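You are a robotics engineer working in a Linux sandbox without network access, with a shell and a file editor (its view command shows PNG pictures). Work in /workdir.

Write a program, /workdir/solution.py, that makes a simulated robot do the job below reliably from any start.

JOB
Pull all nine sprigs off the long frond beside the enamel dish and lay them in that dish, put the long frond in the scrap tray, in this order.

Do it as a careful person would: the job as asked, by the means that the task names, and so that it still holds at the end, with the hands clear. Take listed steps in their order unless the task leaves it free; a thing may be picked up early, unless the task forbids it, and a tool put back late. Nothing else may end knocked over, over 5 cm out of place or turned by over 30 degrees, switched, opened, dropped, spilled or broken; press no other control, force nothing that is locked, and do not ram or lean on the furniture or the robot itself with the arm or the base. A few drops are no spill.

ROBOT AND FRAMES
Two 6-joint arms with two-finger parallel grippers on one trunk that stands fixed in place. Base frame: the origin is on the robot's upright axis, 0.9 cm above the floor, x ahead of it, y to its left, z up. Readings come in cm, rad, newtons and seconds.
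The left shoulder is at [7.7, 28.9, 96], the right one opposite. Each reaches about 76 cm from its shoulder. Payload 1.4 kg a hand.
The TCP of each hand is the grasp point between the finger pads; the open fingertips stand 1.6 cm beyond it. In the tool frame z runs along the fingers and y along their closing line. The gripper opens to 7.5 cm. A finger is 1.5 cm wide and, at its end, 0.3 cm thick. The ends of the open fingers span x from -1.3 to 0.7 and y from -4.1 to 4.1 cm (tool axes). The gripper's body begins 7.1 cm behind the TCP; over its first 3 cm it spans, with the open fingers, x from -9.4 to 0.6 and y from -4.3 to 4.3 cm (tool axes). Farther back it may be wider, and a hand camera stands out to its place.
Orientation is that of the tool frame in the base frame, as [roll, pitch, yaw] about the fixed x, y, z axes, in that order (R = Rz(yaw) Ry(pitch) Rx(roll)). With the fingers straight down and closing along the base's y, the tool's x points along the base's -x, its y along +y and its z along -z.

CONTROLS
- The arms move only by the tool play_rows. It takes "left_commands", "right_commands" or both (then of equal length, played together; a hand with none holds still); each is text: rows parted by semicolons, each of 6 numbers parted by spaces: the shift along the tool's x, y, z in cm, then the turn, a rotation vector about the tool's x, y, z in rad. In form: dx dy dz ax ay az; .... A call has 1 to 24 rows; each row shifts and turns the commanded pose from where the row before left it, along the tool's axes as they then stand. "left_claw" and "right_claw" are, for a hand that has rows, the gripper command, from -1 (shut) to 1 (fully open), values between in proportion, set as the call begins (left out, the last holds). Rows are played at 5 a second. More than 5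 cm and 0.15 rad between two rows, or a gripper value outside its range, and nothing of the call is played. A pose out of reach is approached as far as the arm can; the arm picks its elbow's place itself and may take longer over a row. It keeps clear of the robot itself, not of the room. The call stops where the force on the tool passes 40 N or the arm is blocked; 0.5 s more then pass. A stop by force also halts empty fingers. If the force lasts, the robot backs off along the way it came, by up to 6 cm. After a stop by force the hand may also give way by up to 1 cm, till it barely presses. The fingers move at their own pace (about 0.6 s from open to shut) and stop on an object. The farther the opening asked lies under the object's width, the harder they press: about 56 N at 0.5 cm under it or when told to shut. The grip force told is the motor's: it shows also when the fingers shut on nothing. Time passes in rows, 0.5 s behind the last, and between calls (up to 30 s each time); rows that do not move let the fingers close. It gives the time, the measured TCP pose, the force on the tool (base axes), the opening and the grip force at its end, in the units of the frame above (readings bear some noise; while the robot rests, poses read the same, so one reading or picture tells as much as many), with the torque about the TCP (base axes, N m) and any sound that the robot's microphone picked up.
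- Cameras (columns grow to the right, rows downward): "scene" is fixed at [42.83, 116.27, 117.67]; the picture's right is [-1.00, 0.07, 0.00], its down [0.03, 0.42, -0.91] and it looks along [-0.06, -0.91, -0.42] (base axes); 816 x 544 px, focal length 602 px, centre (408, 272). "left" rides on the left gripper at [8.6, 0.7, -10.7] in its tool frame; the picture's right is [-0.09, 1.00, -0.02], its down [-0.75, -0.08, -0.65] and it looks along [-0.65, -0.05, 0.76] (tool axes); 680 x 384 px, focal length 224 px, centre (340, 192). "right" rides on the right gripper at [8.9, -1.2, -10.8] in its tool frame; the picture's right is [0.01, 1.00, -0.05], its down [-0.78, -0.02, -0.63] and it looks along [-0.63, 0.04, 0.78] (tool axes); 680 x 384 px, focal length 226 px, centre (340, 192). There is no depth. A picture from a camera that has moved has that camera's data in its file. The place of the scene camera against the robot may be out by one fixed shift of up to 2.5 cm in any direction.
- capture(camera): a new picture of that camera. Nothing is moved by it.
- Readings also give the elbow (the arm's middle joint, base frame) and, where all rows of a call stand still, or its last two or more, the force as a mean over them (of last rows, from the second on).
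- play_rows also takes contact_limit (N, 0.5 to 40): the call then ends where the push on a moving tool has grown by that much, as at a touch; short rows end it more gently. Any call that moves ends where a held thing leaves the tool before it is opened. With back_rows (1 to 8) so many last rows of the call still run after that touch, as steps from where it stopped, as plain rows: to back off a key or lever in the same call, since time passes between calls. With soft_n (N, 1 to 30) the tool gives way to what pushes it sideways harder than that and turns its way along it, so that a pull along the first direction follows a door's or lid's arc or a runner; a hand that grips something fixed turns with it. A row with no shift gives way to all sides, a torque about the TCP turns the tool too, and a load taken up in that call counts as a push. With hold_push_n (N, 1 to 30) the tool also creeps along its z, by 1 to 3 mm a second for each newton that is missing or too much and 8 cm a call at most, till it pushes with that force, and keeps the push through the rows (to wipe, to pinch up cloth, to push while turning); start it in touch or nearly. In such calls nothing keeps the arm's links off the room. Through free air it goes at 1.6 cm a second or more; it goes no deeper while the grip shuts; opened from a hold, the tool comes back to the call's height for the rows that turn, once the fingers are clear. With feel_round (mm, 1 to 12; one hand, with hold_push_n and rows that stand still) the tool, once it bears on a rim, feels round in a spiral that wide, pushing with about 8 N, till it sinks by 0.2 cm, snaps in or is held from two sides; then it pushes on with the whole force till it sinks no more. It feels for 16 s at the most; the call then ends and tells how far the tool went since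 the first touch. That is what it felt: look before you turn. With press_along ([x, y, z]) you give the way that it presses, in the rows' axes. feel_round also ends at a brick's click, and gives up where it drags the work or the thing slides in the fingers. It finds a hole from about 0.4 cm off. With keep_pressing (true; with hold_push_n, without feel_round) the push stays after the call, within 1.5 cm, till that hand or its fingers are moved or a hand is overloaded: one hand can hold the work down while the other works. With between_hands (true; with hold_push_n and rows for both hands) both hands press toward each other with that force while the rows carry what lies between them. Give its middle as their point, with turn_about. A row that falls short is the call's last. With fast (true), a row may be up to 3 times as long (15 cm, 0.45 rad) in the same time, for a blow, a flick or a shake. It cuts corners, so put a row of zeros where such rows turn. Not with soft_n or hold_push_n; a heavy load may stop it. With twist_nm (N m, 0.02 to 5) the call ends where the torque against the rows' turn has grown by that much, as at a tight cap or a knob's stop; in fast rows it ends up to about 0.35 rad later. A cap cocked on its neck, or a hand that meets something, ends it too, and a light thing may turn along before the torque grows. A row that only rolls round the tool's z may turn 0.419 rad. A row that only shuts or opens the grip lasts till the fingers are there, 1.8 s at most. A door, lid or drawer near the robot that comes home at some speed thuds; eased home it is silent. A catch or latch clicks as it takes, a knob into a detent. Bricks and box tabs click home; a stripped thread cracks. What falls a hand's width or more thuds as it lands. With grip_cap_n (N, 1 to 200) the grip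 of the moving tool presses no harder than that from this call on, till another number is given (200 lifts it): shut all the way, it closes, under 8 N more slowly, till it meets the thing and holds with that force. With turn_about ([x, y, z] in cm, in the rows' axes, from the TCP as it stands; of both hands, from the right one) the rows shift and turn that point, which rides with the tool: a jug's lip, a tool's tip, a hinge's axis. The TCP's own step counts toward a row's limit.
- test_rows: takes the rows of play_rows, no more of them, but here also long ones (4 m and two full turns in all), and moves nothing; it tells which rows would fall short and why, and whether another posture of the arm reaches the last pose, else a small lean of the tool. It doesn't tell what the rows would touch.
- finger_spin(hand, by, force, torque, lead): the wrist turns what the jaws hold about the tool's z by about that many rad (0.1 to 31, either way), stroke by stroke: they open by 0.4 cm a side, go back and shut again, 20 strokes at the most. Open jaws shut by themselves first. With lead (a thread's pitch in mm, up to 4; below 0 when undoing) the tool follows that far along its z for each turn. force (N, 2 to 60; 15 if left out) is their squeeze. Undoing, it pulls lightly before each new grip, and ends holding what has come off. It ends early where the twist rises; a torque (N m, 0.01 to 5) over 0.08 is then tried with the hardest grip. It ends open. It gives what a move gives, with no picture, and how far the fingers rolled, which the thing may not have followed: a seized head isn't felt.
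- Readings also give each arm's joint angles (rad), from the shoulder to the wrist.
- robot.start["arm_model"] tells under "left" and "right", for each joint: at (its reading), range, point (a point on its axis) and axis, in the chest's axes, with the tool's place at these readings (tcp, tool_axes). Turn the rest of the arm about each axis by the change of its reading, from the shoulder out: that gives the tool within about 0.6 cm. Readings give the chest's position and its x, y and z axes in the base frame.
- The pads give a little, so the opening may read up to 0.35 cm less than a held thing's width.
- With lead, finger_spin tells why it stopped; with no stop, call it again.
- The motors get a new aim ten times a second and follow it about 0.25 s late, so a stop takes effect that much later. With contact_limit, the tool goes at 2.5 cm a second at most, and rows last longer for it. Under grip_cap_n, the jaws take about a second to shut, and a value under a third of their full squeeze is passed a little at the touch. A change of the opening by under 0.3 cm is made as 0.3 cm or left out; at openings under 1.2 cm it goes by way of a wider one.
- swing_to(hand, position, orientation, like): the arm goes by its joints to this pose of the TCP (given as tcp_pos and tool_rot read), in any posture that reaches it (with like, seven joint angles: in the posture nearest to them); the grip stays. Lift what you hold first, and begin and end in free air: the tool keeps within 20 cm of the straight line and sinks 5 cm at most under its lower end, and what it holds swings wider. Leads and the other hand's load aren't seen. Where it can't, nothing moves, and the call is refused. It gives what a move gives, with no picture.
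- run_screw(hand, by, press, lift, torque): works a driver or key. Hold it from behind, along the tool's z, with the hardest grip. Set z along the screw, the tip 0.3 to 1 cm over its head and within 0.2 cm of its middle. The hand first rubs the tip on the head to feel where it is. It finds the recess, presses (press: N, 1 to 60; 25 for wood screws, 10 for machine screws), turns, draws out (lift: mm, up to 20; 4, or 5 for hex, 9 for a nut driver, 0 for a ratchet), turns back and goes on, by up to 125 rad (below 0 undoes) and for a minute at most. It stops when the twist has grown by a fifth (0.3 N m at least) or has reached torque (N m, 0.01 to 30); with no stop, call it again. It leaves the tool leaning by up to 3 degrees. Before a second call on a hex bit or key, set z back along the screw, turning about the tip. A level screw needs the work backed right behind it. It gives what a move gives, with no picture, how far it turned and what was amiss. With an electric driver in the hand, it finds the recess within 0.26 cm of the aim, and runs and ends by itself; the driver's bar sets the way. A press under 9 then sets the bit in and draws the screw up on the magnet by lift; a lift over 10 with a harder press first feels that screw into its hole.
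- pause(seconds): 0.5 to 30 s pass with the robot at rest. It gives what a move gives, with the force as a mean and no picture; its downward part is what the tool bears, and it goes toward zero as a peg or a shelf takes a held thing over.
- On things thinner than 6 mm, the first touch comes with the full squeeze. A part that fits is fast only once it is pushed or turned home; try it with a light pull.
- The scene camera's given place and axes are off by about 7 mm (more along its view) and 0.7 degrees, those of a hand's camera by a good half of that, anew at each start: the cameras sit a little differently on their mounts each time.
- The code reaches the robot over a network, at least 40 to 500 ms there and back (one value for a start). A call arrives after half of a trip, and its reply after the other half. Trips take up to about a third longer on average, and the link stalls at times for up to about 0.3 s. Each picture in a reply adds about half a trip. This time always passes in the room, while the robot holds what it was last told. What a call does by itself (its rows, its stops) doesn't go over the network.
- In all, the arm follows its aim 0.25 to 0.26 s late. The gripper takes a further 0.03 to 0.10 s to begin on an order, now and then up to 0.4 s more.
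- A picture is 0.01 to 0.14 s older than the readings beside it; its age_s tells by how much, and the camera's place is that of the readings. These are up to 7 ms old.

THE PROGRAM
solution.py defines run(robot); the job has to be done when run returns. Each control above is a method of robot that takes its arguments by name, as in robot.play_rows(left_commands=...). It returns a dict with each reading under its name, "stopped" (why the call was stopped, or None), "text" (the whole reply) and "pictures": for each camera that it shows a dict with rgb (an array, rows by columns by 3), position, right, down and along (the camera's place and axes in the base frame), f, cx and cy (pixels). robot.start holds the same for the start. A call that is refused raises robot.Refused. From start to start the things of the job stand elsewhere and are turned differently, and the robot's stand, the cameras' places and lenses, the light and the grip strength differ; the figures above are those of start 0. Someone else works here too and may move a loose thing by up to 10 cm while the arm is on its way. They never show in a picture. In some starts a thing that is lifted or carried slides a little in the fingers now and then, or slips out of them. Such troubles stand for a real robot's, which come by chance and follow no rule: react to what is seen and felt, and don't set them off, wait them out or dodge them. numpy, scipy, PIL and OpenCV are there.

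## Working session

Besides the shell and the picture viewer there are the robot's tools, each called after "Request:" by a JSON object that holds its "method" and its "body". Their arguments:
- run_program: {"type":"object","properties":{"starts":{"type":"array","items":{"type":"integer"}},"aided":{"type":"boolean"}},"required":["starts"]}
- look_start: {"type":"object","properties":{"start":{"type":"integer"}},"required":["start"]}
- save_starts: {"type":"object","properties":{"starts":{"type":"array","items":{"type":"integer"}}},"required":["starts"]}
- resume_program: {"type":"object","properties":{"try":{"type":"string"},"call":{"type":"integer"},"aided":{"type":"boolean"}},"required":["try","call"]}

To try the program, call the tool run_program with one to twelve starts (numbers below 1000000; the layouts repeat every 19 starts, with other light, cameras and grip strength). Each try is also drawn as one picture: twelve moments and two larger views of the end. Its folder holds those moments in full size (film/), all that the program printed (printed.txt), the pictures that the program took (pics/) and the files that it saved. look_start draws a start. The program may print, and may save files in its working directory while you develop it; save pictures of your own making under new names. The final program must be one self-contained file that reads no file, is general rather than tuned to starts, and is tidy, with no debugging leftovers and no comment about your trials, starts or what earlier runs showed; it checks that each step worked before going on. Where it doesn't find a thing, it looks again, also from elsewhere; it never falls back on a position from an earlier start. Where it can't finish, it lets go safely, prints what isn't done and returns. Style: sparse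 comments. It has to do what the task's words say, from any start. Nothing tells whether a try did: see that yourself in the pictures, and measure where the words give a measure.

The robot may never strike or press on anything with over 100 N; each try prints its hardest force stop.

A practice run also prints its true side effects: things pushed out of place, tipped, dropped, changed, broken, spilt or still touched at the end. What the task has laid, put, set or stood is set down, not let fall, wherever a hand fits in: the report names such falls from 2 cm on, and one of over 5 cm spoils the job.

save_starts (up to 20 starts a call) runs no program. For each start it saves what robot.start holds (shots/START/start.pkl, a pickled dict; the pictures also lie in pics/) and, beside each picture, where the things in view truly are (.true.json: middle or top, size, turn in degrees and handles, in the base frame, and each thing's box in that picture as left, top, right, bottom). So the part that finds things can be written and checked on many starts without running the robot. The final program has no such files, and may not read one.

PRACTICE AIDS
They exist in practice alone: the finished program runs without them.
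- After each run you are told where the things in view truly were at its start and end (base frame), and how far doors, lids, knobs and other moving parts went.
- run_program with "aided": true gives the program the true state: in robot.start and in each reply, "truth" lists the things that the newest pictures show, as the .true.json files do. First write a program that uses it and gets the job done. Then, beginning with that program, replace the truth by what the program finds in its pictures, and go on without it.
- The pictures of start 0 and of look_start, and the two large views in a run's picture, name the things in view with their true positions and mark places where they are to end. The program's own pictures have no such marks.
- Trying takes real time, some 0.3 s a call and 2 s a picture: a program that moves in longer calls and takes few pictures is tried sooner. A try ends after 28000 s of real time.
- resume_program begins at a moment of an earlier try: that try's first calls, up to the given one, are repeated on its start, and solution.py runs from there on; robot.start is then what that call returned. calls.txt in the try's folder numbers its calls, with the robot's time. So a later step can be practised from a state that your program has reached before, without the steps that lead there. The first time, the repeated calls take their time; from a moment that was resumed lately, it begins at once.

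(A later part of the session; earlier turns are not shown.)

```bash
cd /workdir; cat parts/p1*; cat parts/p2*
```

```text
"""Pull the sprigs off the frond, lay them in the enamel dish, put the stem in the scrap tray.

The right hand learns the frond's shape from several pictures and holds it by its butt just
over the dish. The left hand lines up on one sprig after another by its own camera, pulls it
off and lays it down; then it takes the bare stem over. Lengths are in cm, angles in rad.
"""
import contextlib
import itertools

import cv2
import numpy as np
from scipy import ndimage
from scipy.optimize import least_squares
from scipy.spatial.transform import Rotation

UP = np.array([0.0, 0.0, 1.0])
FINGERS_DOWN = np.diag([-1.0, 1.0, -1.0])
FULL_OPENING = 7.5
FINGERTIP = np.array([0.0, 0.0, 1.6])


class Setback(Exception):
    """A step did not work out."""


# ---------------------------------------------------------------- geometry

def unit(v):
    v = np.asarray(v, float)
    return v / (np.linalg.norm(v, axis=-1, keepdims=True) + 1e-12)


def dot(a, b):
    return (a * b).sum(-1)


def wrap(angle):
    return (angle + np.pi) % (2 * np.pi) - np.pi


def heading(angle):
    return np.array([np.cos(angle), np.sin(angle), 0.0])


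def rot(vector):
    return cv2.Rodrigues(np.array(vector, float))[0]


def rotvec(matrix):
    return Rotation.from_matrix(matrix).as_rotvec()


def lifted(xy, z=0.0):
    xy = np.asarray(xy, float)
    return np.concatenate([xy, np.full(xy.shape[:-1] + (1,), z)], -1)


def convex(xy):
    return cv2.convexHull(np.float32(xy))[:, 0].astype(float)


def plane_grid(x_range, y_range, per_cm, z=0.0):
    x, y = np.meshgrid(np.arange(*x_range, 1 / per_cm), np.arange(*y_range, 1 / per_cm))
    return np.dstack([x, y, np.full_like(x, z)])


def blur(image, sigma):
    return cv2.GaussianBlur(np.float32(image), (0, 0), sigma)


def disc(radius):
    return cv2.getStructuringElement(cv2.MORPH_ELLIPSE, (2 * int(round(radius)) + 1,) * 2)


def softened(residuals, scale):
    return residuals / np.sqrt(1 + (residuals / scale) ** 2)


class Pose:
    def __init__(self, p=(0.0, 0.0, 0.0), R=np.eye(3)):
        self.p, self.R = np.array(p, float), np.array(R, float)

    @staticmethod
    def level(p, yaw):
        return Pose(p, rot(yaw * UP))

    def __call__(self, points):
        return np.asarray(points, float) @ self.R.T + self.p

    def __matmul__(self, other):
        return Pose(self(other.p), self.R @ other.R)

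    @property
    def inverse(self):
        return Pose(-self.p @ self.R, self.R.T)

    @property
    def yaw(self):
        return np.arctan2(self.R[1, 0], self.R[0, 0])

    def shifted(self, by):
        return Pose(self.p + by, self.R)

    def turned(self, vector, about):
        turn = rot(vector)
        return Pose(about + turn @ (self.p - about), turn @ self.R)


def hand_at(tips, yaw, lean=0.0, side_lean=0.0):
    """Tool pose with the fingertips at a point and the camera looking toward yaw."""
    R = rot(yaw * UP) @ rot([side_lean, 0, 0]) @ rot([0, -lean, 0]) @ FINGERS_DOWN
    return Pose(tips - R @ FINGERTIP, R)


def hand_yaw(tool):
    return np.arctan2(-tool.R[1, 0] - tool.R[0, 1], tool.R[1, 1] - tool.R[0, 0])


def hand_path(start, goal, step, turn):
    """Poses along a straight line; the hand turns by way of facing ahead, as its wrist needs."""
    yaws = hand_yaw(start), hand_yaw(goal)
    first, last = (rot(-yaw * UP) @ pose.R for yaw, pose in zip(yaws, (start, goal)))
    tilt = rotvec(first.T @ last)
    angle = np.linalg.norm(first @ tilt + (yaws[1] - yaws[0]) * UP)
    count = int(np.ceil(max(np.linalg.norm(goal.p - start.p) / step, angle / turn, 1)))
    return [Pose(start.p + part * (goal.p - start.p), rot(yaw * UP) @ first @ rot(part * tilt))
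            for part, yaw in zip(np.linspace(0, 1, count + 1), np.linspace(*yaws, count + 1))]


class HandShape:
    """Boxes in the tool frame round the fingers, body, wrist and camera."""

    def __init__(self, opening):
        half = opening / 2
        boxes = np.array([
            [-3.0, 0.7, half + 0.9, -1.2, 1.0], [-6.0, 0.7, min(half + 2.0, 4.8), -4.0, -1.2],
            [-8.5, 0.7, min(half + 3.0, 4.8), -7.1, -4.0], [-9.5, 0.7, 4.6, -10.2, -7.1],
            [-8.0, -0.8, 3.6, -15.0, -10.2], [-10.0, 1.2, 5.6, -28.0, -15.0],
            [7.0, 10.6, 2.6, -12.6, -9.0], [0.0, 7.0, 1.2, -12.5, -10.0]])
        self.low = np.c_[boxes[:, 0], -boxes[:, 2], boxes[:, 3]]
        self.high = np.c_[boxes[:, 1], boxes[:, 2], boxes[:, 4]]
        parts = np.array(list(itertools.product((0, 0.5, 1), repeat=3)))
        self.points = (self.low[:, None] + parts * (self.high - self.low)[:, None]).reshape(-1, 3)

    def distance(self, tool, points):
        local = tool.inverse(points)[:, None]
        outside = np.maximum(self.low - local, local - self.high)
        inside = np.minimum(outside.max(-1), 0)
        return (np.linalg.norm(np.maximum(outside, 0), axis=-1) + inside).min()


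class Chain:
    """Closed-form inverse kinematics of one arm."""

    LEAST_ELBOW = 0.70

    def __init__(self, start, side):
        model = start["arm_model"][side]
        chest = Pose(start["chest position"], np.array(start["chest axes"]).T)
        limits = np.array(model["range"], float)
        free = limits[:, 1] > limits[:, 0]
        self.low, self.high = limits[free].T.copy()
        self.low[2] = self.LEAST_ELBOW
        points = chest(model["point"])[free]
        axes = (np.array(model["axis"], float) @ chest.R.T)[free]
        tool = chest @ Pose(model["tcp"], np.array(model["tool_axes"]).T)
        wrist = points[5] + axes[5] * dot(points[4] - points[5], axes[5])
        self.base = np.r_[points[0, :2], points[1, 2]]
        self.offset = np.linalg.norm(points[1] - self.base)
        self.links = np.linalg.norm(np.diff(np.vstack([points[1:4], wrist]), axis=0), axis=1)
        self.wrist = tool.inverse(wrist)
        _, _, pitch, _, sway = self.wrist_frame(tool.p, tool.R)
        self.signs = np.sign(dot(axes, np.array([UP, pitch, pitch, pitch, sway, -tool.R[:, 2]])))
        self.zero = 0.0
        self.zero = np.array(model["at"], float)[free] - self.joints(tool.p, tool.R)

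    def wrist_frame(self, p, R):
        wrist = p + R @ self.wrist - self.base
        radial = unit(wrist * [1, 1, 0])
        pitch = np.cross(UP, radial)
        link = unit(R[..., 2] - pitch * dot(R[..., 2], pitch)[..., None])
        return wrist, radial, pitch, link, np.cross(link, pitch)

    def joints(self, p, R):
        wrist, radial, pitch, link, sway = self.wrist_frame(p, R)
        upper, fore, last = self.links
        end = wrist - last * link
        out, up = dot(end, radial) - self.offset, end[..., 2]
        cosine = (out ** 2 + up ** 2 - upper ** 2 - fore ** 2) / (2 * upper * fore)
        elbow = np.arccos(np.clip(cosine, -1, 1)) - np.maximum(cosine - 1, 0)
        shoulder = np.arctan2(out, up) - np.arctan2(fore * np.sin(elbow), upper + fore * np.cos(elbow))
        return self.zero + self.signs * np.stack([
            np.arctan2(radial[..., 1], radial[..., 0]), shoulder, elbow,
            np.pi - np.arctan2(dot(link, radial), -link[..., 2]) - shoulder - elbow,
            np.arcsin(np.clip(dot(R[..., 2], pitch), -1, 1)),
            np.arctan2(-dot(sway, R[..., 1]), -dot(sway, R[..., 0]))], -1)

    def slack(self, p, R):
        """Angle left to the nearest joint limit; below zero the pose is out of reach."""
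        q = self.joints(p, R)
        return np.minimum(q - self.low, self.high - q).min(-1)

    def drawn_in(self, pose):
        """The pose itself, or the nearest one toward the shoulder that is within reach."""
        spots = pose.p + np.outer(np.arange(0, 16, 0.2), unit((self.base - pose.p) * [1, 1, 0]))
        return Pose(spots[(self.slack(spots, pose.R) > 0).argmax()], pose.R)

    def wrist_axes(self, tool):
        _, _, pitch, _, sway = self.wrist_frame(tool.p, tool.R)
        return np.array([pitch, sway, tool.R[:, 2]])


# ---------------------------------------------------------------- robot

MOST_ROWS = 24


def stated_camera(picture):
    axes = np.array([picture[name] for name in ("right", "down", "along")], float).T
    return Pose(picture["position"], Rotation.from_matrix(axes).as_matrix())


class View:
    """One picture with its camera, and colour measures balanced on the grey gripper."""

    def __init__(self, picture, camera, tool, opening, wrist_axes):
        self.picture, self.camera, self.tool = picture, camera, tool
        self.opening, self.wrist_axes = opening, wrist_axes
        self.f = float(picture["f"])
        self.centre = np.array([picture["cx"], picture["cy"]], float) - 0.5
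        self.rgb = np.asarray(picture["rgb"])  #dbg
        logs = np.log(blur(picture["rgb"], 0.6) + 8)
        self.light = logs @ np.float32([0.4, 0.4, 0.2])
        body = tool(plane_grid((-8.6, -7.4), (-2.5, 2.5), 4, 0.3)[..., ::-1])
        grey = np.nanmedian(self.sample(logs, body).reshape(-1, 3), 0)
        logs -= grey
        self.green = logs @ np.float32([-0.75, 1, -0.25])
        self.blue = logs @ np.float32([-0.6, -0.4, 1])
        self.leaf = np.clip((self.green - 0.08) / 0.26, 0, 1)
        ridge = cv2.morphologyEx(blur(self.green, 0.8), cv2.MORPH_TOPHAT, disc(9))
        self.stalk = np.clip((ridge - 0.04) / 0.08, 0, 1) * (cv2.dilate(self.green, disc(2)) < 0.29)
        self.clutter = np.zeros(self.leaf.shape, bool)
        dull = (np.abs(blur(self.green, 1)) < 0.12) & (np.abs(blur(self.blue, 1)) < 0.13)
        self.light -= grey.mean()
        dull &= self.light < 0.45
        self.hidden = cv2.morphologyEx(np.uint8(dull), cv2.MORPH_OPEN, disc(1)) & self.hand_outline()

    def hand_outline(self):
        mask = np.zeros(self.light.shape, np.uint8)
        half = self.opening / 2
        parts = [list(itertools.product((-9.5, 1.0), (-6, 6), (-11.5, -6.6)))]
        for side in (-1, 1):
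            ends = itertools.product((-1.6, 1.1), (side * (half - 0.5), side * (half + 0.9)), (2.1,))
            roots = itertools.product((-9.5, 1.1), (side * (half - 0.5), side * (half + 4)), (-7.1,))
            parts.append(list(ends) + list(roots))
        for corners in parts:
            cv2.fillConvexPoly(mask, np.int32(convex(self.pixels(self.tool(corners)))), 1)
        return mask

    def pixels(self, points):
        local = self.camera.inverse(points)
        return self.centre + self.f * local[..., :2] / np.maximum(local[..., 2:], 0.05)

    def rays(self, pixels):
        return unit(lifted((pixels - self.centre) / self.f, 1.0) @ self.camera.R.T)

    def sample(self, image, points):
        """The image at a grid of points in the room; nan outside the picture."""
        return cv2.remap(np.float32(image), np.float32(self.pixels(points)), None,
                         cv2.INTER_LINEAR, borderValue=(np.nan,) * 4)

    def unhidden(self, image, margin=1):
        return np.where(cv2.dilate(self.hidden, disc(margin)) > 0, np.nan, image)

    def uncluttered(self, image, margin=1):
        return np.where(self.clutter, np.nan, self.unhidden(image, margin))


class Arm:
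    """Moves one arm in poses that allow for the measured skew of its wrist."""

    def __init__(self, robot, side):
        self.robot, self.side, self.other = robot, side, None
        self.chain = Chain(robot.start, side)
        self.skew = np.zeros(3)
        self.camera_shift = np.zeros(3)
        self.pops, self.opening, self.last_full = 0, FULL_OPENING, None
        self.read(robot.start)
        self.command = self.reading
        self.mount = self.reading.inverse @ stated_camera(robot.start["pictures"][side])

    def read(self, reply):
        angles = reply[self.side + "_tool_rot"]
        self.reading = Pose(reply[self.side + "_tcp_pos"], Rotation.from_euler("xyz", angles).as_matrix())
        if not self.empty:
            self.last_full = self.pose
        self.opening = float(reply[self.side + "_gripper_width"])
        self.pops += sum(line.count("pop") for line in reply["text"].splitlines() if line.startswith("heard:"))

    def skewed(self, pose, way=1):
        return pose.turned(way * self.skew @ self.chain.wrist_axes(pose), pose.p)

    @property
    def pose(self):
        return self.skewed(self.reading)

    @property
    def empty(self):
        return self.opening < 0.1

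    @property
    def aim(self):
        return self.skewed(self.command)

    def slack(self, pose):
        pose = self.skewed(pose, -1)
        return float(self.chain.slack(pose.p, pose.R))

    def bearing(self, spot):
        return np.arctan2(spot[1] - self.chain.base[1], spot[0] - self.chain.base[0])

    def play(self, rows, **options):
        text = "; ".join(" ".join(f"{value:.5f}" for value in row) for row in rows)
        reply = self.robot.play_rows(**{self.side + "_commands": text}, **options)
        self.read(reply)
        self.other.read(reply)
        if reply["stopped"]:
            self.command = self.reading
            raise Setback(f"the {self.side} arm stopped: {reply['stopped']}")

    def move(self, pose, speed=16.0):
        line = hand_path(self.command, self.skewed(pose, -1), speed / 5, min(0.13, 0.012 * speed))
        path = line[:1]
        for waypoint in line[1:]:
            path += hand_path(path[-1], self.chain.drawn_in(waypoint), 4.5, 0.145)[1:]
        for first in range(0, len(path) - 1, MOST_ROWS):
            part = path[first:first + MOST_ROWS + 1]
            self.play([np.r_[(b.p - a.p) @ a.R, rotvec(a.R.T @ b.R)] for a, b in itertools.pairwise(part)])
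            self.command = part[-1]
        if np.linalg.norm(self.reading.p - self.command.p) > 1.3: note("     SHORT", self.side, self.reading.p - self.command.p, self.slack(pose))  #dbg

    def shift(self, by, speed=6.0):
        self.move(self.aim.shifted(by), speed)

    def settle(self, pose, speed=6.0, within=0.12, tries=3):
        """Go to a pose and work off the lag that the joints' friction leaves."""
        if np.linalg.norm(pose.p - self.pose.p) > 1.5:
            self.move(pose.shifted(0.25 * UP * (pose.p[2] > self.pose.p[2] - 1)), speed)
        for attempt in range(tries):
            miss = pose.p - self.pose.p
            turn = np.linalg.norm(rotvec(self.aim.R.T @ pose.R))
            if np.abs(miss).max() < within and turn < 0.015:
                break
            lead = np.clip(self.aim.p + miss * (0.8 if attempt > 1 else 1) - pose.p, -1.3, 1.3)
            self.move(pose.shifted(lead), speed)

    def touch_down(self, deepest):
        """Sink in small steps till the hand stops following, then take the push off."""
        held_up = 0
        while self.command.p[2] > deepest - 1.2 and held_up < 2:
            before = self.reading.p[2]
            self.shift(-0.25 * UP)
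            stuck = before - self.reading.p[2] < 0.07 and self.reading.p[2] - self.command.p[2] > 0.3
            held_up = held_up + 1 if stuck else 0
        self.shift((self.reading.p[2] - self.command.p[2] - 0.15) * UP)
        note("   touched", held_up == 2, self.reading.p[2] - deepest)  #dbg

    def park(self, height):
        pose = hand_at(lifted(self.chain.base[:2] * [1, 1.3] + [28, 0], height), 0)
        if np.linalg.norm(pose.p - self.pose.p) > 3:
            self.move(pose)

    def open(self, width):
        claw = float(np.clip(2 * width / FULL_OPENING - 1, -1, 1))
        for _ in range(3):
            if abs(self.opening - min(width, FULL_OPENING)) > 0.3:
                self.play([np.zeros(6)], **{self.side + "_claw": claw})

    def grip(self, force):
        for _ in range(4):
            before = self.opening
            self.play([np.zeros(6)] * 2, grip_cap_n=force, **{self.side + "_claw": -1})
            if abs(self.opening - before) < 0.12:
                break
        return self.opening

    def look(self):
        return self.view(self.robot.capture(camera=self.side)["pictures"][self.side])

    def calibrate(self, views):
        """Put the camera's mount right by the fingertips; gives the views anew."""
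        shift = fingertip_shift(views)
        if shift is None or np.abs(self.camera_shift + shift).max() > 2:
            raise Setback(f"the {self.side} fingertips weren't made out")
        self.camera_shift = self.camera_shift + shift
        note("   camera shift", self.side, self.camera_shift)  #dbg
        return [self.view(view.picture) for view in views]

    def view(self, picture):
        self.reading = stated_camera(picture) @ self.mount.inverse
        tool = self.pose
        camera = tool @ self.mount.shifted(self.camera_shift)
        return View(picture, camera, tool, self.opening, self.chain.wrist_axes(tool))

    def viewpoint(self, spot, yaw, height, ahead=0.35):
        """A reachable pose whose camera, that high over a spot, sees it that far off the tool's z."""
        bearing = self.bearing(spot)
        yaw = bearing + np.clip(wrap(yaw - bearing), -1.8, 1.8)
        for lean in np.arange(-0.15, 1.0, 0.05):
            R = rot(lean * heading(bearing - np.pi / 2)) @ rot(yaw * UP) @ FINGERS_DOWN
            ray = R @ [-np.sin(ahead), 0, np.cos(ahead)]
            pose = Pose(spot + ray * height / ray[2] - R @ [8.8, 0, -10.8], R)
            if self.slack(pose) > 0.06:
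                return pose
        return None

    def look_at(self, spot, yaw, height, ahead=0.35):
        pose = self.viewpoint(np.asarray(spot, float), yaw, height, ahead)
        if pose is not None:
            self.move(pose)
        return self.look()
```

```bash
cd /workdir; cat parts/p3*; cat parts/p4*
```

```text
# ---------------------------------------------------------------- camera calibration, dish and tray

def fingertip_shift(views):
    """How far the camera sits from its stated mount, judged by the wide-open fingertips."""
    view, per_cm = views[0], 40
    light = np.max([v.light for v in views], 0)
    tips, rays = [], []
    for side in (-1, 1):
        tip = np.array([0.5, side * (view.opening / 2 + 0.13), FINGERTIP[2]])
        grid = tip + plane_grid((-3, 3), (-4, 3), per_cm)[..., [2, 0, 1]]
        patch = np.exp(np.nan_to_num(view.sample(light, view.tool(grid)), nan=1.0))
        across, along, _ = np.moveaxis(plane_grid((-1, 1), (-1.4, 0.5), per_cm), -1, 0)
        wedge = (along < 0) & (np.abs(across - 0.1 * side * along) < 0.15 - 0.25 * along)
        fit = cv2.matchTemplate(np.minimum(patch, 2.2), -blur(wedge, 3), cv2.TM_CCOEFF_NORMED)
        _, score, _, (left, top) = cv2.minMaxLoc(fit)
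        window = np.s_[top:top + wedge.shape[0], left:left + wedge.shape[1]]
        level = (np.median(patch[window][wedge]) + np.median(patch[window][along > 0.2])) / 2
        parts, _ = ndimage.label(patch[window] < level)
        finger = grid[window][parts == np.bincount(parts[wedge], minlength=2)[1:].argmax() + 1]
        if score < 0.7 or len(finger) == 0:
            return None
        end = finger[finger[:, 2] > finger[:, 2].max() - 0.15]
        tips.append(tip)
        rays.append(np.r_[end[:, :2].mean(0), end[:, 2].max()])
    camera = view.tool.inverse(view.camera.p)
    across = [np.eye(3) - np.outer(ray, ray) for ray in unit(rays - camera)]
    return np.linalg.solve(sum(across), sum(a @ tip for a, tip in zip(across, tips))) - camera


def best_placement(image, grid, template, yaws, favour=1.0):
    """Slide and turn template(xy), which is centred on the origin, over an image of a plane grid."""
    step = grid[0, 1, 0] - grid[0, 0, 0]
    half = int(28 / step)
    patch = np.dstack(np.meshgrid(*[step * np.arange(-half, half + 1)] * 2))
    padded = cv2.copyMakeBorder(np.float32(np.nan_to_num(image)), *[half] * 4, cv2.BORDER_CONSTANT)
    best = (-np.inf, None, 0.0)
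    for yaw in yaws:
        weights = np.float32(template(patch @ rot(yaw * UP)[:2, :2]))
        _, score, _, (column, row) = cv2.minMaxLoc(favour * cv2.matchTemplate(padded, weights, cv2.TM_CCORR))
        if score > best[0]:
            best = (score, grid[row, column], yaw)
    return best[0], Pose.level(*best[1:])


class Vessel:
    """A shallow rounded box; its frame lies under its middle, with x along its length."""

    floor = 0.4

    def __init__(self, half, corner, height):
        self.half, self.corner, self.height, self.pose = np.array(half), corner, height, None
        points, normals, inner = [], [], lifted(self.half - corner)
        for quarter in range(4):
            out, along = heading(quarter * np.pi / 2), heading((quarter + 1) * np.pi / 2)
            first, last = (out - along) * inner, (out + along) * inner
            line = np.linspace(first, last, int(np.linalg.norm(last - first) / 0.6))
            bend = [heading((quarter + part) * np.pi / 2) for part in (0.25, 0.5, 0.75)]
            points += list(line) + [last] * len(bend)
            normals += [out] * len(line) + bend
        self.normals = np.array(normals)
        self.edge = np.array(points) + corner * self.normals + height * UP

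    def edge_distance(self, xy):
        beyond = np.abs(xy[..., :2]) - self.half + self.corner
        return np.linalg.norm(np.maximum(beyond, 0), axis=-1) + np.minimum(beyond.max(-1), 0) - self.corner

    def silhouette(self, camera):
        return self.edge

    def find(self, view, heights, x_range=(15, 80), y_range=(-35, 100)):
        """Search a stretch of the bench at the given heights; None if the vessel isn't seen."""
        found = []
        for z in heights:
            grid = plane_grid(x_range, y_range, 2, z)
            found.append(best_placement(self.evidence(view, grid), grid, self.template,
                                        np.radians(np.arange(10, 171, 4))))
        fits = (self.fit(view, pose, tilt=0.05, lift=3.0) for _, pose in sorted(found, key=lambda item: -item[0]))
        return next((pose for pose in fits if pose), None)

    def follow(self, view):
        """Bring the known pose up to date from a picture; False if the vessel isn't seen."""
        seen = self.fit(view, self.pose) or self.find(view, [self.pose.p[2]])
        if seen is None or abs(seen.p[2] - self.pose.p[2]) > 1.5:
            note("   vessel not seen", type(self).__name__, getattr(self, "last", [])[:3])  #dbg
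            return False
        seen = seen.turned(np.cross(seen.R[:, 2], UP), view.tool.p)
        self.pose = Pose.level(seen.p, seen.yaw)
        return True

    def fit(self, view, pose, tilt=0.02, lift=0.7):
        """Draw a pose onto the vessel's edge in a picture; None if too little of the edge agrees."""
        points, normals = self.silhouette(pose.inverse(view.camera.p)), self.normals
        spread = np.array([3.0, 3.0, lift, tilt, tilt, 0.1])

        def moved(x):
            return pose.turned(x[3:] * spread[3:], view.tool.p).shifted(x[:3] * spread[:3])

        x = np.zeros(6)
        for search in (2.6, 1.4, 0.7):
            now = moved(x)
            offsets = np.arange(-search, search, 0.04)
            response = self.edge_response(view, now(points[:, None] + offsets[:, None] * normals[:, None]))
            in_view = np.isfinite(response[:, np.abs(offsets) < 0.5]).all(1)
            response = np.nan_to_num(response)
            seen = in_view & (response.max(1) > 1)
            if seen.sum() < 30:
                return None
            near_peak = np.abs(offsets - offsets[response.argmax(1), None]) < 0.4
            weight = np.maximum(response - response.max(1, keepdims=True) / 2, 1e-9) * near_peak
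            edge = view.pixels(now(points + (weight @ offsets / weight.sum(1))[:, None] * normals))[seen]
            along = view.pixels(now(points + 0.1 * np.cross(UP, normals))) - view.pixels(now(points))
            across = unit(along[:, ::-1] * [1, -1])[seen]

            def misses(x):
                return dot(view.pixels(moved(x)(points[seen])) - edge, across)

            x = least_squares(lambda x: np.r_[softened(misses(x), 2.5 * search) / 1.5, x], x).x
        agree = np.abs(misses(x)) < 2.0
        sides = np.abs(normals[seen][agree]).sum(0)[:2]
        self.last = (agree.sum(), in_view.sum(), np.abs(misses(x))[agree].mean().round(2), edge[agree])  #dbg
        return moved(x) if agree.sum() > 0.78 * in_view.sum() and sides.min() > 7 else None


class Dish(Vessel):
    """Known by its blue rim."""

    PER_CM, REACH = 5, 24

    def __init__(self):
        super().__init__((14.35, 9.85), 2.4, 2.9)
        self.grid = plane_grid(*[(-self.REACH, self.REACH)] * 2, self.PER_CM, self.floor + SPRIG_HEIGHT / 2)
        self.leafy = np.zeros(self.grid.shape[:2], bool)
        self.free = np.full(self.leafy.shape, 99.0)

    def take_stock(self, view):
        """Note where leaves lie in the dish."""
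        leaf = view.sample(view.unhidden(view.leaf), self.pose(self.grid))
        self.leafy = np.where(np.isnan(leaf), self.leafy, leaf > 0.55) & (self.edge_distance(self.grid) < -0.8)
        covered = cv2.morphologyEx(np.uint8(self.leafy), cv2.MORPH_OPEN, disc(1))
        covered = cv2.morphologyEx(covered, cv2.MORPH_CLOSE, disc(4))
        self.free = np.minimum(cv2.distanceTransform(1 - covered, cv2.DIST_L2, 5) / self.PER_CM, 99)

    def room(self, points):
        """Distance from points in the dish's frame to the nearest leaf that lies in it."""
        cells = np.round((points[..., :2] + self.REACH) * self.PER_CM)
        cells = np.clip(cells, 0, len(self.free) - 1).astype(int)
        return self.free[cells[..., 1], cells[..., 0]]

    def mark_clutter(self, view):
        rays = view.rays(np.dstack(np.indices(view.leaf.shape)[::-1])) @ self.pose.R
        camera = self.pose.inverse(view.camera.p)
        slopes = rays[..., :2] / np.maximum(-rays[..., 2:], 0.2)
        room = self.room(camera[:2] + slopes * (camera[2] - self.grid[0, 0, 2]))
        view.clutter = room < 0.6 + 0.7 * np.linalg.norm(slopes, axis=-1)

    def rim(self, view):
        ridge = cv2.morphologyEx(view.blue, cv2.MORPH_TOPHAT, disc(9))
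        return view.unhidden(np.minimum(ridge / 0.1, (view.blue + 0.2) / 0.1), 3)

    def evidence(self, view, grid):
        bold = cv2.dilate(np.uint8(self.rim(view) > 1.8), disc(1))
        return blur(np.nan_to_num(view.sample(bold, grid + self.height * UP)), 1.5)

    def template(self, xy):
        distance = np.abs(self.edge_distance(xy))
        return (distance < 0.6) - 0.2 * ((distance > 2) & (distance < 4))

    def edge_response(self, view, lines):
        return view.sample(self.rim(view), lines)


class Tray(Vessel):
    """Known by its dark shape on the bench."""

    def __init__(self):
        super().__init__((19.0, 6.0), 1.8, 3.5)

    def silhouette(self, camera):
        """The rim, or the foot where the camera sees the outside of the wall."""
        foot = lifted((self.edge - 0.6 * self.normals)[:, :2])
        outside = dot(camera - self.edge, self.height * self.normals - 0.6 * UP) > 0
        return np.where(outside[:, None], foot, self.edge)

    def darkness(self, view):
        dark = np.clip((0.85 - view.light) / 0.4, 0, 1) * np.clip((view.blue + 0.17) / 0.1, 0, 1)
        return np.where(view.hand_outline() > 0, np.nan, dark * np.clip((0.2 - view.green) / 0.1, 0, 1))

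    def evidence(self, view, grid):
        return view.sample(self.darkness(view), grid + self.height / 2 * UP) - 0.5

    def template(self, xy):
        distance = self.edge_distance(xy)
        return (distance < 0) - 1.2 * ((distance > 1.5) & (distance < 4.5))

    def edge_response(self, view, lines):
        dark = view.sample(self.darkness(view), lines)
        return -50 * ndimage.gaussian_filter1d(dark, 3, axis=1, order=1, mode="nearest")


def wrist_skew(views, poses):
    """The turn about the wrist's axes that brings sightings of one thing level and together."""
    def misses(x):
        out = [x[:3] / 0.08]
        for view, pose in zip(views, poses):
            pose = pose.turned(x[:3] @ view.wrist_axes, view.tool.p)
            out += [(pose.p - x[3:6]) / 0.3, rotvec(pose.R @ rot(-x[6] * UP)) / 0.012]
        return np.concatenate(out)

    x = least_squares(misses, np.r_[0, 0, 0, poses[-1].p, poses[-1].yaw]).x
    note("   skew", np.degrees(x[:3]), "misses", np.abs(misses(x)).max())  #dbg
    if np.abs(misses(x)).max() > 4:
        raise Setback("the sightings of the dish don't agree")
    return x[:3], Pose.level(x[3:6], x[6])


# ---------------------------------------------------------------- the frond's shape and pose

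STEM_LENGTH, STEM_RADIUS, SPRIG_HEIGHT = 33.0, 0.3, 1.8
STEM_MIDDLE = np.array([STEM_LENGTH / 2, 0, STEM_RADIUS])
# Frond frame: from under the butt, x along the stem. Roughly where each sprig joins and has its middle.
SPRIG_ROOTS = np.outer([7.0, 7.0, 14.4, 14.4, 21.9, 21.9, 28.8, 28.8, STEM_LENGTH], [1, 0])
SPRIG_MIDDLES = np.array([[9.5, -5], [9, 5], [17, -4.5], [16.5, 5], [24.5, -4], [25, 4],
                          [32, -3.5], [32, 3], [38, 0]])
POINTS_PER_CM = 14


def sprig_distances(xy):
    along = unit(SPRIG_MIDDLES - SPRIG_ROOTS)
    offset = xy[..., None, :] - SPRIG_MIDDLES
    return np.linalg.norm(offset - np.clip(dot(offset, along), -1, 1)[..., None] * along, axis=-1)


def spot_frond(view, near, sprigs, yaw=None):
    """Rough pose of a frond with the given sprigs that lies somewhere round a spot on the bench, or None."""
    middle = np.array([STEM_LENGTH / 2, 0, SPRIG_HEIGHT / 3])

    def contrast(inner, outer):
        return inner / max(inner.sum(), 1) - 1.5 * outer / max(outer.sum(), 1)

    def template(xy):
        xy = xy + middle[:2]
        sprig = sprig_distances(xy)[..., sprigs].min(-1, initial=99)
        stem = np.hypot(xy[..., 0] - np.clip(xy[..., 0], 0, STEM_LENGTH), xy[..., 1])
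        return np.dstack([contrast(sprig < 1.9, (sprig > 2.9) & (sprig < 6)), contrast(stem < 0.6, (stem > 1) & (stem < 2))])

    grid = near + plane_grid((-32, 32), (-42, 42), 2.5, middle[2])
    evidence = view.sample(blur(np.dstack([view.leaf, view.stalk]) * ~view.clutter[..., None], 1), grid)
    favour = 1 / (1 + (np.linalg.norm(grid - near, axis=-1) / 28) ** 4)
    yaws = np.arange(-np.pi, np.pi, 0.05) if yaw is None else yaw + np.arange(-1.2, 1.2, 0.03)
    score, pose = best_placement(evidence, grid, template, yaws, favour)
    note("   spot", score, pose.p, np.degrees(pose.yaw))  #dbg
    return pose @ Pose(-middle) if score > (0.35 if sprigs else 0.13) else None


def follow_features(views, grid):
    """Pixels of the same spots in several views, matched on a plane grid; nan where not seen."""
    textures, leaves, masks = [], [], []
    for view in views:
        light = view.sample(view.unhidden(view.light, 2), grid)
        good = np.isfinite(light) & (unit(view.camera.p - grid)[..., 2] > 0.55)
        light = np.where(np.isfinite(light), light, np.nanmedian(light))
        light -= blur(light, 6)
        textures.append(np.uint8(np.clip(128 + 45 * light / np.sqrt(blur(light ** 2, 8) + 1e-3), 0, 255)))
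        leaves.append(blur(np.nan_to_num(view.sample(view.leaf, grid)) * good, 3))
        masks.append(cv2.erode(np.uint8(good), disc(7)))
    flow = dict(winSize=(13, 13), maxLevel=2, flags=cv2.OPTFLOW_USE_INITIAL_FLOW)
    steps = np.array([grid[0, 1], grid[1, 0]]) - grid[0, 0]
    tracks = []
    for texture, leaf, mask in zip(textures, leaves, masks):
        spots = cv2.goodFeaturesToTrack(texture, 160, 0.05, 8, mask=mask, blockSize=7)
        if spots is None:
            continue
        spots, seen = spots[:, 0], []
        for view, other, other_leaf, other_mask in zip(views, textures, leaves, masks):
            shift = np.float32(cv2.minMaxLoc(cv2.matchTemplate(np.pad(other_leaf, 30), leaf, cv2.TM_CCORR))[3]) - 30
            there, found, error = cv2.calcOpticalFlowPyrLK(texture, other, spots, spots + shift, **flow)
            back = cv2.calcOpticalFlowPyrLK(other, texture, there, there - shift, **flow)[0]
            good = (found[:, 0] > 0) & (error[:, 0] < 22) & (np.linalg.norm(back - spots, axis=1) < 0.5)
            good &= ndimage.map_coordinates(other_mask, there.T[::-1], order=0) > 0
            seen.append(np.where(good[:, None], view.pixels(grid[0, 0] + there @ steps), np.nan))
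        tracks += [track for track in np.stack(seen, 1) if np.isfinite(track[:, 0]).sum() >= 3]
    if len(tracks) < 100:
        raise Setback("the pictures of the frond don't match")
    return np.array(tracks)


def adjust_cameras(views, stated, tracks, x):
    """Bundle adjustment that keeps the cameras near their stated poses; gives the well-fixed points."""
    seen = np.isfinite(tracks[..., 0])

    def triangulate(x):
        for view, camera, own in zip(views, stated, x[3:].reshape(-1, 6)):
            turn = 0.07 * x[:3] @ view.wrist_axes + 0.012 * own[:3]
            view.camera = camera.turned(turn, view.tool.p).shifted(0.3 * own[3:])
        rays = np.stack([view.rays(np.nan_to_num(tracks[:, i])) for i, view in enumerate(views)], 1)
        across = (np.eye(3) - rays[..., None] * rays[..., None, :]) * seen[..., None, None]
        centres = np.einsum("tvij,vj->ti", across, [view.camera.p for view in views])
        points = np.linalg.solve(across.sum(1), centres[..., None])[..., 0]
        return points, np.nan_to_num(np.stack([view.pixels(points) for view in views], 1) - tracks)

    def misses(x, tolerance):
        errors = triangulate(x)[1]
        errors = errors / np.sqrt(1 + (errors ** 2).sum((1, 2), keepdims=True) / tolerance ** 2)
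        return np.r_[errors[seen].ravel() / 0.4, x]

    for tolerance in (15, 4, 1.1):
        x = least_squares(misses, x, args=(tolerance,), max_nfev=6).x
    points, errors = triangulate(x)
    return x, points[np.abs(errors).max((1, 2)) < 0.6]


def consensus(views, images, grid):
    """What most views see at the points of a grid, and how much they disagree."""
    samples = np.array([view.sample(image, grid) for view, image in zip(views, images)])
    steepness = np.float32([unit(view.camera.p - grid)[..., 2] for view in views])
    weights = trust = steepness ** 4 * np.isfinite(samples[..., 0]) + 1e-6
    samples = np.nan_to_num(samples)
    for _ in range(3):
        mean = (samples * trust[..., None]).sum(0) / trust.sum(0)[..., None]
        apart = ((samples - mean) ** 2).sum(-1)
        trust = weights / (apart + 0.02)
    return mean, (weights * apart / (apart + 0.04)).sum(0) / weights.sum(0)


class Frond:
    """The leaves of each sprig as points in the frond's frame, learnt from views of it on the bench."""

    def __init__(self, views, rough):
        stated = [view.camera for view in views]
        x = np.zeros(3 + 6 * len(views))
        for _ in range(2):
            tracks = follow_features(views, rough(plane_grid((-5, 45), (-13, 13), 10, 0.5)))
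            x, points = adjust_cameras(views, stated, tracks, x)
        note("   BA", len(tracks), len(points), np.degrees(0.07 * x[:3]), np.abs(x[3:]).max())  #dbg
        self.skew = 0.07 * x[:3]
        bench = self.bench_plane(views, points, rough)
        images = [np.dstack([view.unhidden(2 * view.green, 2), view.light]) for view in views]
        whole = bench(plane_grid((-3, 43), (-11, 11), 4))
        for view, image in zip(views, images):
            image -= np.nanmedian(view.sample(image, whole)[view.sample(view.unhidden(view.leaf), whole) < 0.1], 0)
        self.pose = self.stem_line(views, images, bench)
        self.sweep(views, images)
        cloud = self.cloud(range(len(SPRIG_ROOTS)))
        note("   learnt likeness", np.array([likeness(*compare(view, self.pose, *cloud, 0.1)[2:]) for view in views]))  #dbg
        if min(likeness(*compare(view, self.pose, *cloud, 0.1)[2:]) for view in views) < 0.75:
            raise Setback("the frond moved while it was looked at")

    @staticmethod
    def bench_plane(views, points, rough):
        leafy = np.nanmedian([view.sample(cv2.dilate(view.leaf, disc(4)), points[None])[0] for view in views], 0)
        local = rough.inverse(points[leafy < 0.2]) - [20, 0, 0]
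        if len(local) < 10:
            raise Setback("the bench under the frond wasn't made out")

        def misses(k):
            return np.r_[softened((local[:, 2] - local[:, :2] @ k[:2] - k[2]) / 0.1, 1.5), k[:2] / 0.02]

        plane = least_squares(misses, [0, 0, np.median(local[:, 2])]).x
        note("   plane", np.degrees(plane[:2]), plane[2], len(local), np.median(np.abs(misses(plane))))  #dbg
        return rough @ Pose().turned([plane[1], -plane[0], 0], np.array([20, 0, 0])).shifted(plane[2] * UP)

    @staticmethod
    def stem_line(views, images, bench):
        grid = plane_grid((-6, 30), (-3, 3), 20, STEM_RADIUS)
        colour = consensus(views, images, bench(grid))[0]
        pale_green = np.clip(colour[..., 0], 0, 0.3) * np.clip(2 + colour[..., 1] / 0.25, 0, 1)
        ridge = blur(pale_green, 2)
        ridge -= (np.roll(ridge, 10, 0) + np.roll(ridge, -10, 0)) / 2
        along, columns = grid[0, :, 0], np.arange(grid.shape[1])
        lines = np.array([np.linspace(*ends, len(along)).round().astype(int)
                          for ends in itertools.product(range(len(grid)), repeat=2)])
        rows = lines[ridge[lines, columns].sum(1).argmax()]
        profile = ridge[rows, columns][along < 6]
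        end = np.cumsum(profile - np.median(profile[-50:]) / 2).argmin()
        butt, ahead = grid[rows[end], end], grid[rows[-1], -1] - grid[rows[0], 0]
        note("   stem", butt, ridge[rows, columns].mean(), np.median(profile[-50:]))  #dbg
        return bench @ Pose.level(butt - STEM_RADIUS * UP, np.arctan2(ahead[1], ahead[0]))

    def sweep(self, views, images):
        """Give each spot of the frond the height at which the views agree best on its colour."""
        grid = plane_grid((3, 43), (-11, 11), POINTS_PER_CM)
        least = np.full(grid.shape[:2], np.inf)
        green = np.zeros_like(least)
        for height in np.arange(0, 2.4, 0.12):
            colour, discord = consensus(views, images, self.pose(lifted(grid[..., :2], height)))
            discord = blur(discord, POINTS_PER_CM / 4) + blur(discord, 1) / 4
            better = discord < least
            least[better], green[better], grid[better, 2] = discord[better], colour[better, 0], height
        on_stem = (np.abs(grid[..., 1]) < 0.45) & (grid[..., 0] < STEM_LENGTH)
        leafy = np.uint8(green > np.where(on_stem, 0.8, 0.55) * np.percentile(green, 95))
        leafy = cv2.morphologyEx(leafy, cv2.MORPH_OPEN, disc(2)) > 0
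        self.debug = grid, green, leafy  #dbg
        points, patch = grid[leafy], ndimage.label(leafy)[0][leafy]
        distance = sprig_distances(points[:, :2])
        votes = np.zeros((patch.max() + 1, len(SPRIG_ROOTS)))
        np.add.at(votes, (patch, distance.argmin(1)), 1)
        owner = np.where(votes[patch] > 0.25 * votes[patch].max(1, keepdims=True), distance, np.inf).argmin(1)
        self.leaves = [points[(owner == i) & (distance[:, i] < 4.3)] for i in range(len(SPRIG_ROOTS))]
        if min(len(leaves) for leaves in self.leaves) < 3 * POINTS_PER_CM ** 2:
            raise Setback("not every sprig was seen")
        self.hulls = [convex(np.vstack([leaves[:, :2], root])) for leaves, root in zip(self.leaves, SPRIG_ROOTS)]

    def cloud(self, sprigs):
        """Points on the stem and the given sprigs, the area that each stands for, and which are leaf."""
        along, around = np.meshgrid(np.arange(0, STEM_LENGTH, 0.1), np.linspace(0, 2 * np.pi, 12, endpoint=False))
        radius = STEM_RADIUS * (1 - 0.55 * along / STEM_LENGTH)
        stem = np.dstack([along, radius * np.cos(around), STEM_RADIUS + radius * np.sin(around)]).reshape(-1, 3)
        points = np.vstack([stem] + [self.leaves[i] for i in sprigs])
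        areas = np.full(len(points), POINTS_PER_CM ** -2.0)
        areas[:len(stem)] = 0.2 * radius.ravel() / len(around)
        return points, areas, np.arange(len(points)) >= len(stem)

    def outline(self, sprigs):
        stem = np.outer(np.arange(0, STEM_LENGTH, 0.2), [1, 0, 0])
        return np.vstack([stem] + [polygon_points(self.hulls[i]) for i in sprigs])

    def track(self, views, pose, sprigs, about, spread):
        """Refine a pose until the drawn frond covers the pictured one; also tells how well it does.

        spread is the doubt about the pose: shifts along and turns about the frond's axes at a point.
        """
        cloud = self.cloud(sprigs)
        x, spread = np.zeros(6), np.array(spread, float)
        for softness in np.geomspace(1.3, 0.1, 16):
            now = pose @ Pose().turned(x[3:], about).shifted(x[:3])
            stiffness, pull, fits = np.diag(spread ** -2), -x / spread ** 2, []
            for view in views:
                where, slope, drawn, seen, share = compare(view, now, *cloud, softness)
                change = -np.c_[slope, np.cross(where - about, slope)]
                weight = 80 * share / ((0.25 * drawn.max(initial=0.01)) ** 2 + (seen - drawn) ** 2)
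                stiffness = stiffness + change.T * weight @ change
                pull = pull + change.T * weight @ (seen - drawn)
                fits.append(likeness(drawn, seen, share))
            x += np.linalg.solve(stiffness, pull)
        self.last = x, np.sqrt(np.diag(np.linalg.inv(stiffness)))  #dbg
        return pose @ Pose().turned(x[3:], about).shifted(x[:3]), min(fits)

    def leafiness(self, view, pose, sprig):
        """How leafy a sprig's place looks; nan if most of it is out of sight."""
        seen = view.sample(view.uncluttered(view.leaf), pose(self.leaves[sprig])[None])
        return np.nanmean(seen) if np.isfinite(seen).mean() > 0.4 else np.nan


def polygon_points(corners, step=0.1):
    sides = [np.linspace(a, b, int(np.linalg.norm(b - a) / step) + 1, endpoint=False)
             for a, b in zip(corners, np.roll(corners, -1, 0))]
    return lifted(np.vstack(sides))


def likeness(drawn, seen, share):
    return share @ (drawn * seen) / np.sqrt((share @ drawn ** 2) * (share @ seen ** 2) + 1e-4)


def compare(view, pose, points, areas, is_leaf, softness):
    """Draw a cloud as the view would show it, and blur drawing and picture by softness (cm).

    For pixels near the drawing: their place and the drawing's slope in the cloud's frame,
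    both values, and the share that each should have in a fit.
    """
    image, tones = (view.leaf, np.where(is_leaf, 1, 0.35)) if is_leaf.any() else (view.stalk, np.ones(len(points)))
    camera = pose.inverse @ view.camera
    depth = camera.inverse(points)[:, 2]
    pixels = np.round(view.pixels(pose(points))).astype(int)
    inside = (pixels >= 0).all(1) & (pixels < image.shape[::-1]).all(1) & (depth > 3)
    if not inside.any():
        return np.zeros((0, 3)), np.zeros((0, 3)), np.zeros(0), np.zeros(0), np.zeros(0)
    covers = areas * (view.f / depth) ** 2 * np.where(is_leaf, np.abs(camera.p - points)[:, 2] / depth + 0.1, 1)
    cover, toned, deep = (
        blur(np.bincount(pixels[inside] @ [1, image.shape[1]], (covers * value)[inside], image.size)
             .reshape(image.shape), 0.7) for value in (1, tones, depth))
    drawn = toned / np.maximum(cover, 1)
    clear = np.isfinite(view.uncluttered(image, 2))
    sigma = np.clip(softness * view.f / np.percentile(depth[inside], 20), 1, 20)
    every = np.s_[::int(sigma), ::int(sigma)]
    slope = blur(np.dstack(np.gradient(drawn)[::-1]) * clear[..., None], sigma)[every]
    drawn, seen, cover, deep = np.moveaxis(
        blur(np.dstack([drawn, np.where(clear, image, drawn), cover, deep]), sigma)[every], -1, 0)
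    near = (cover > 0.01 * cover.max()) & clear[every]
    rays = (np.argwhere(near)[:, ::-1] * int(sigma) - view.centre) / view.f
    local = lifted(rays, 1.0) * (deep[near] / cover[near])[:, None]
    slope = np.c_[slope[near], -dot(slope[near], rays)] * view.f / local[:, 2:]
    share = np.linalg.norm(local, axis=1) ** -2
    return camera(local), slope @ camera.R.T, drawn[near], seen[near], share / (share.sum() + 1e-3)
```

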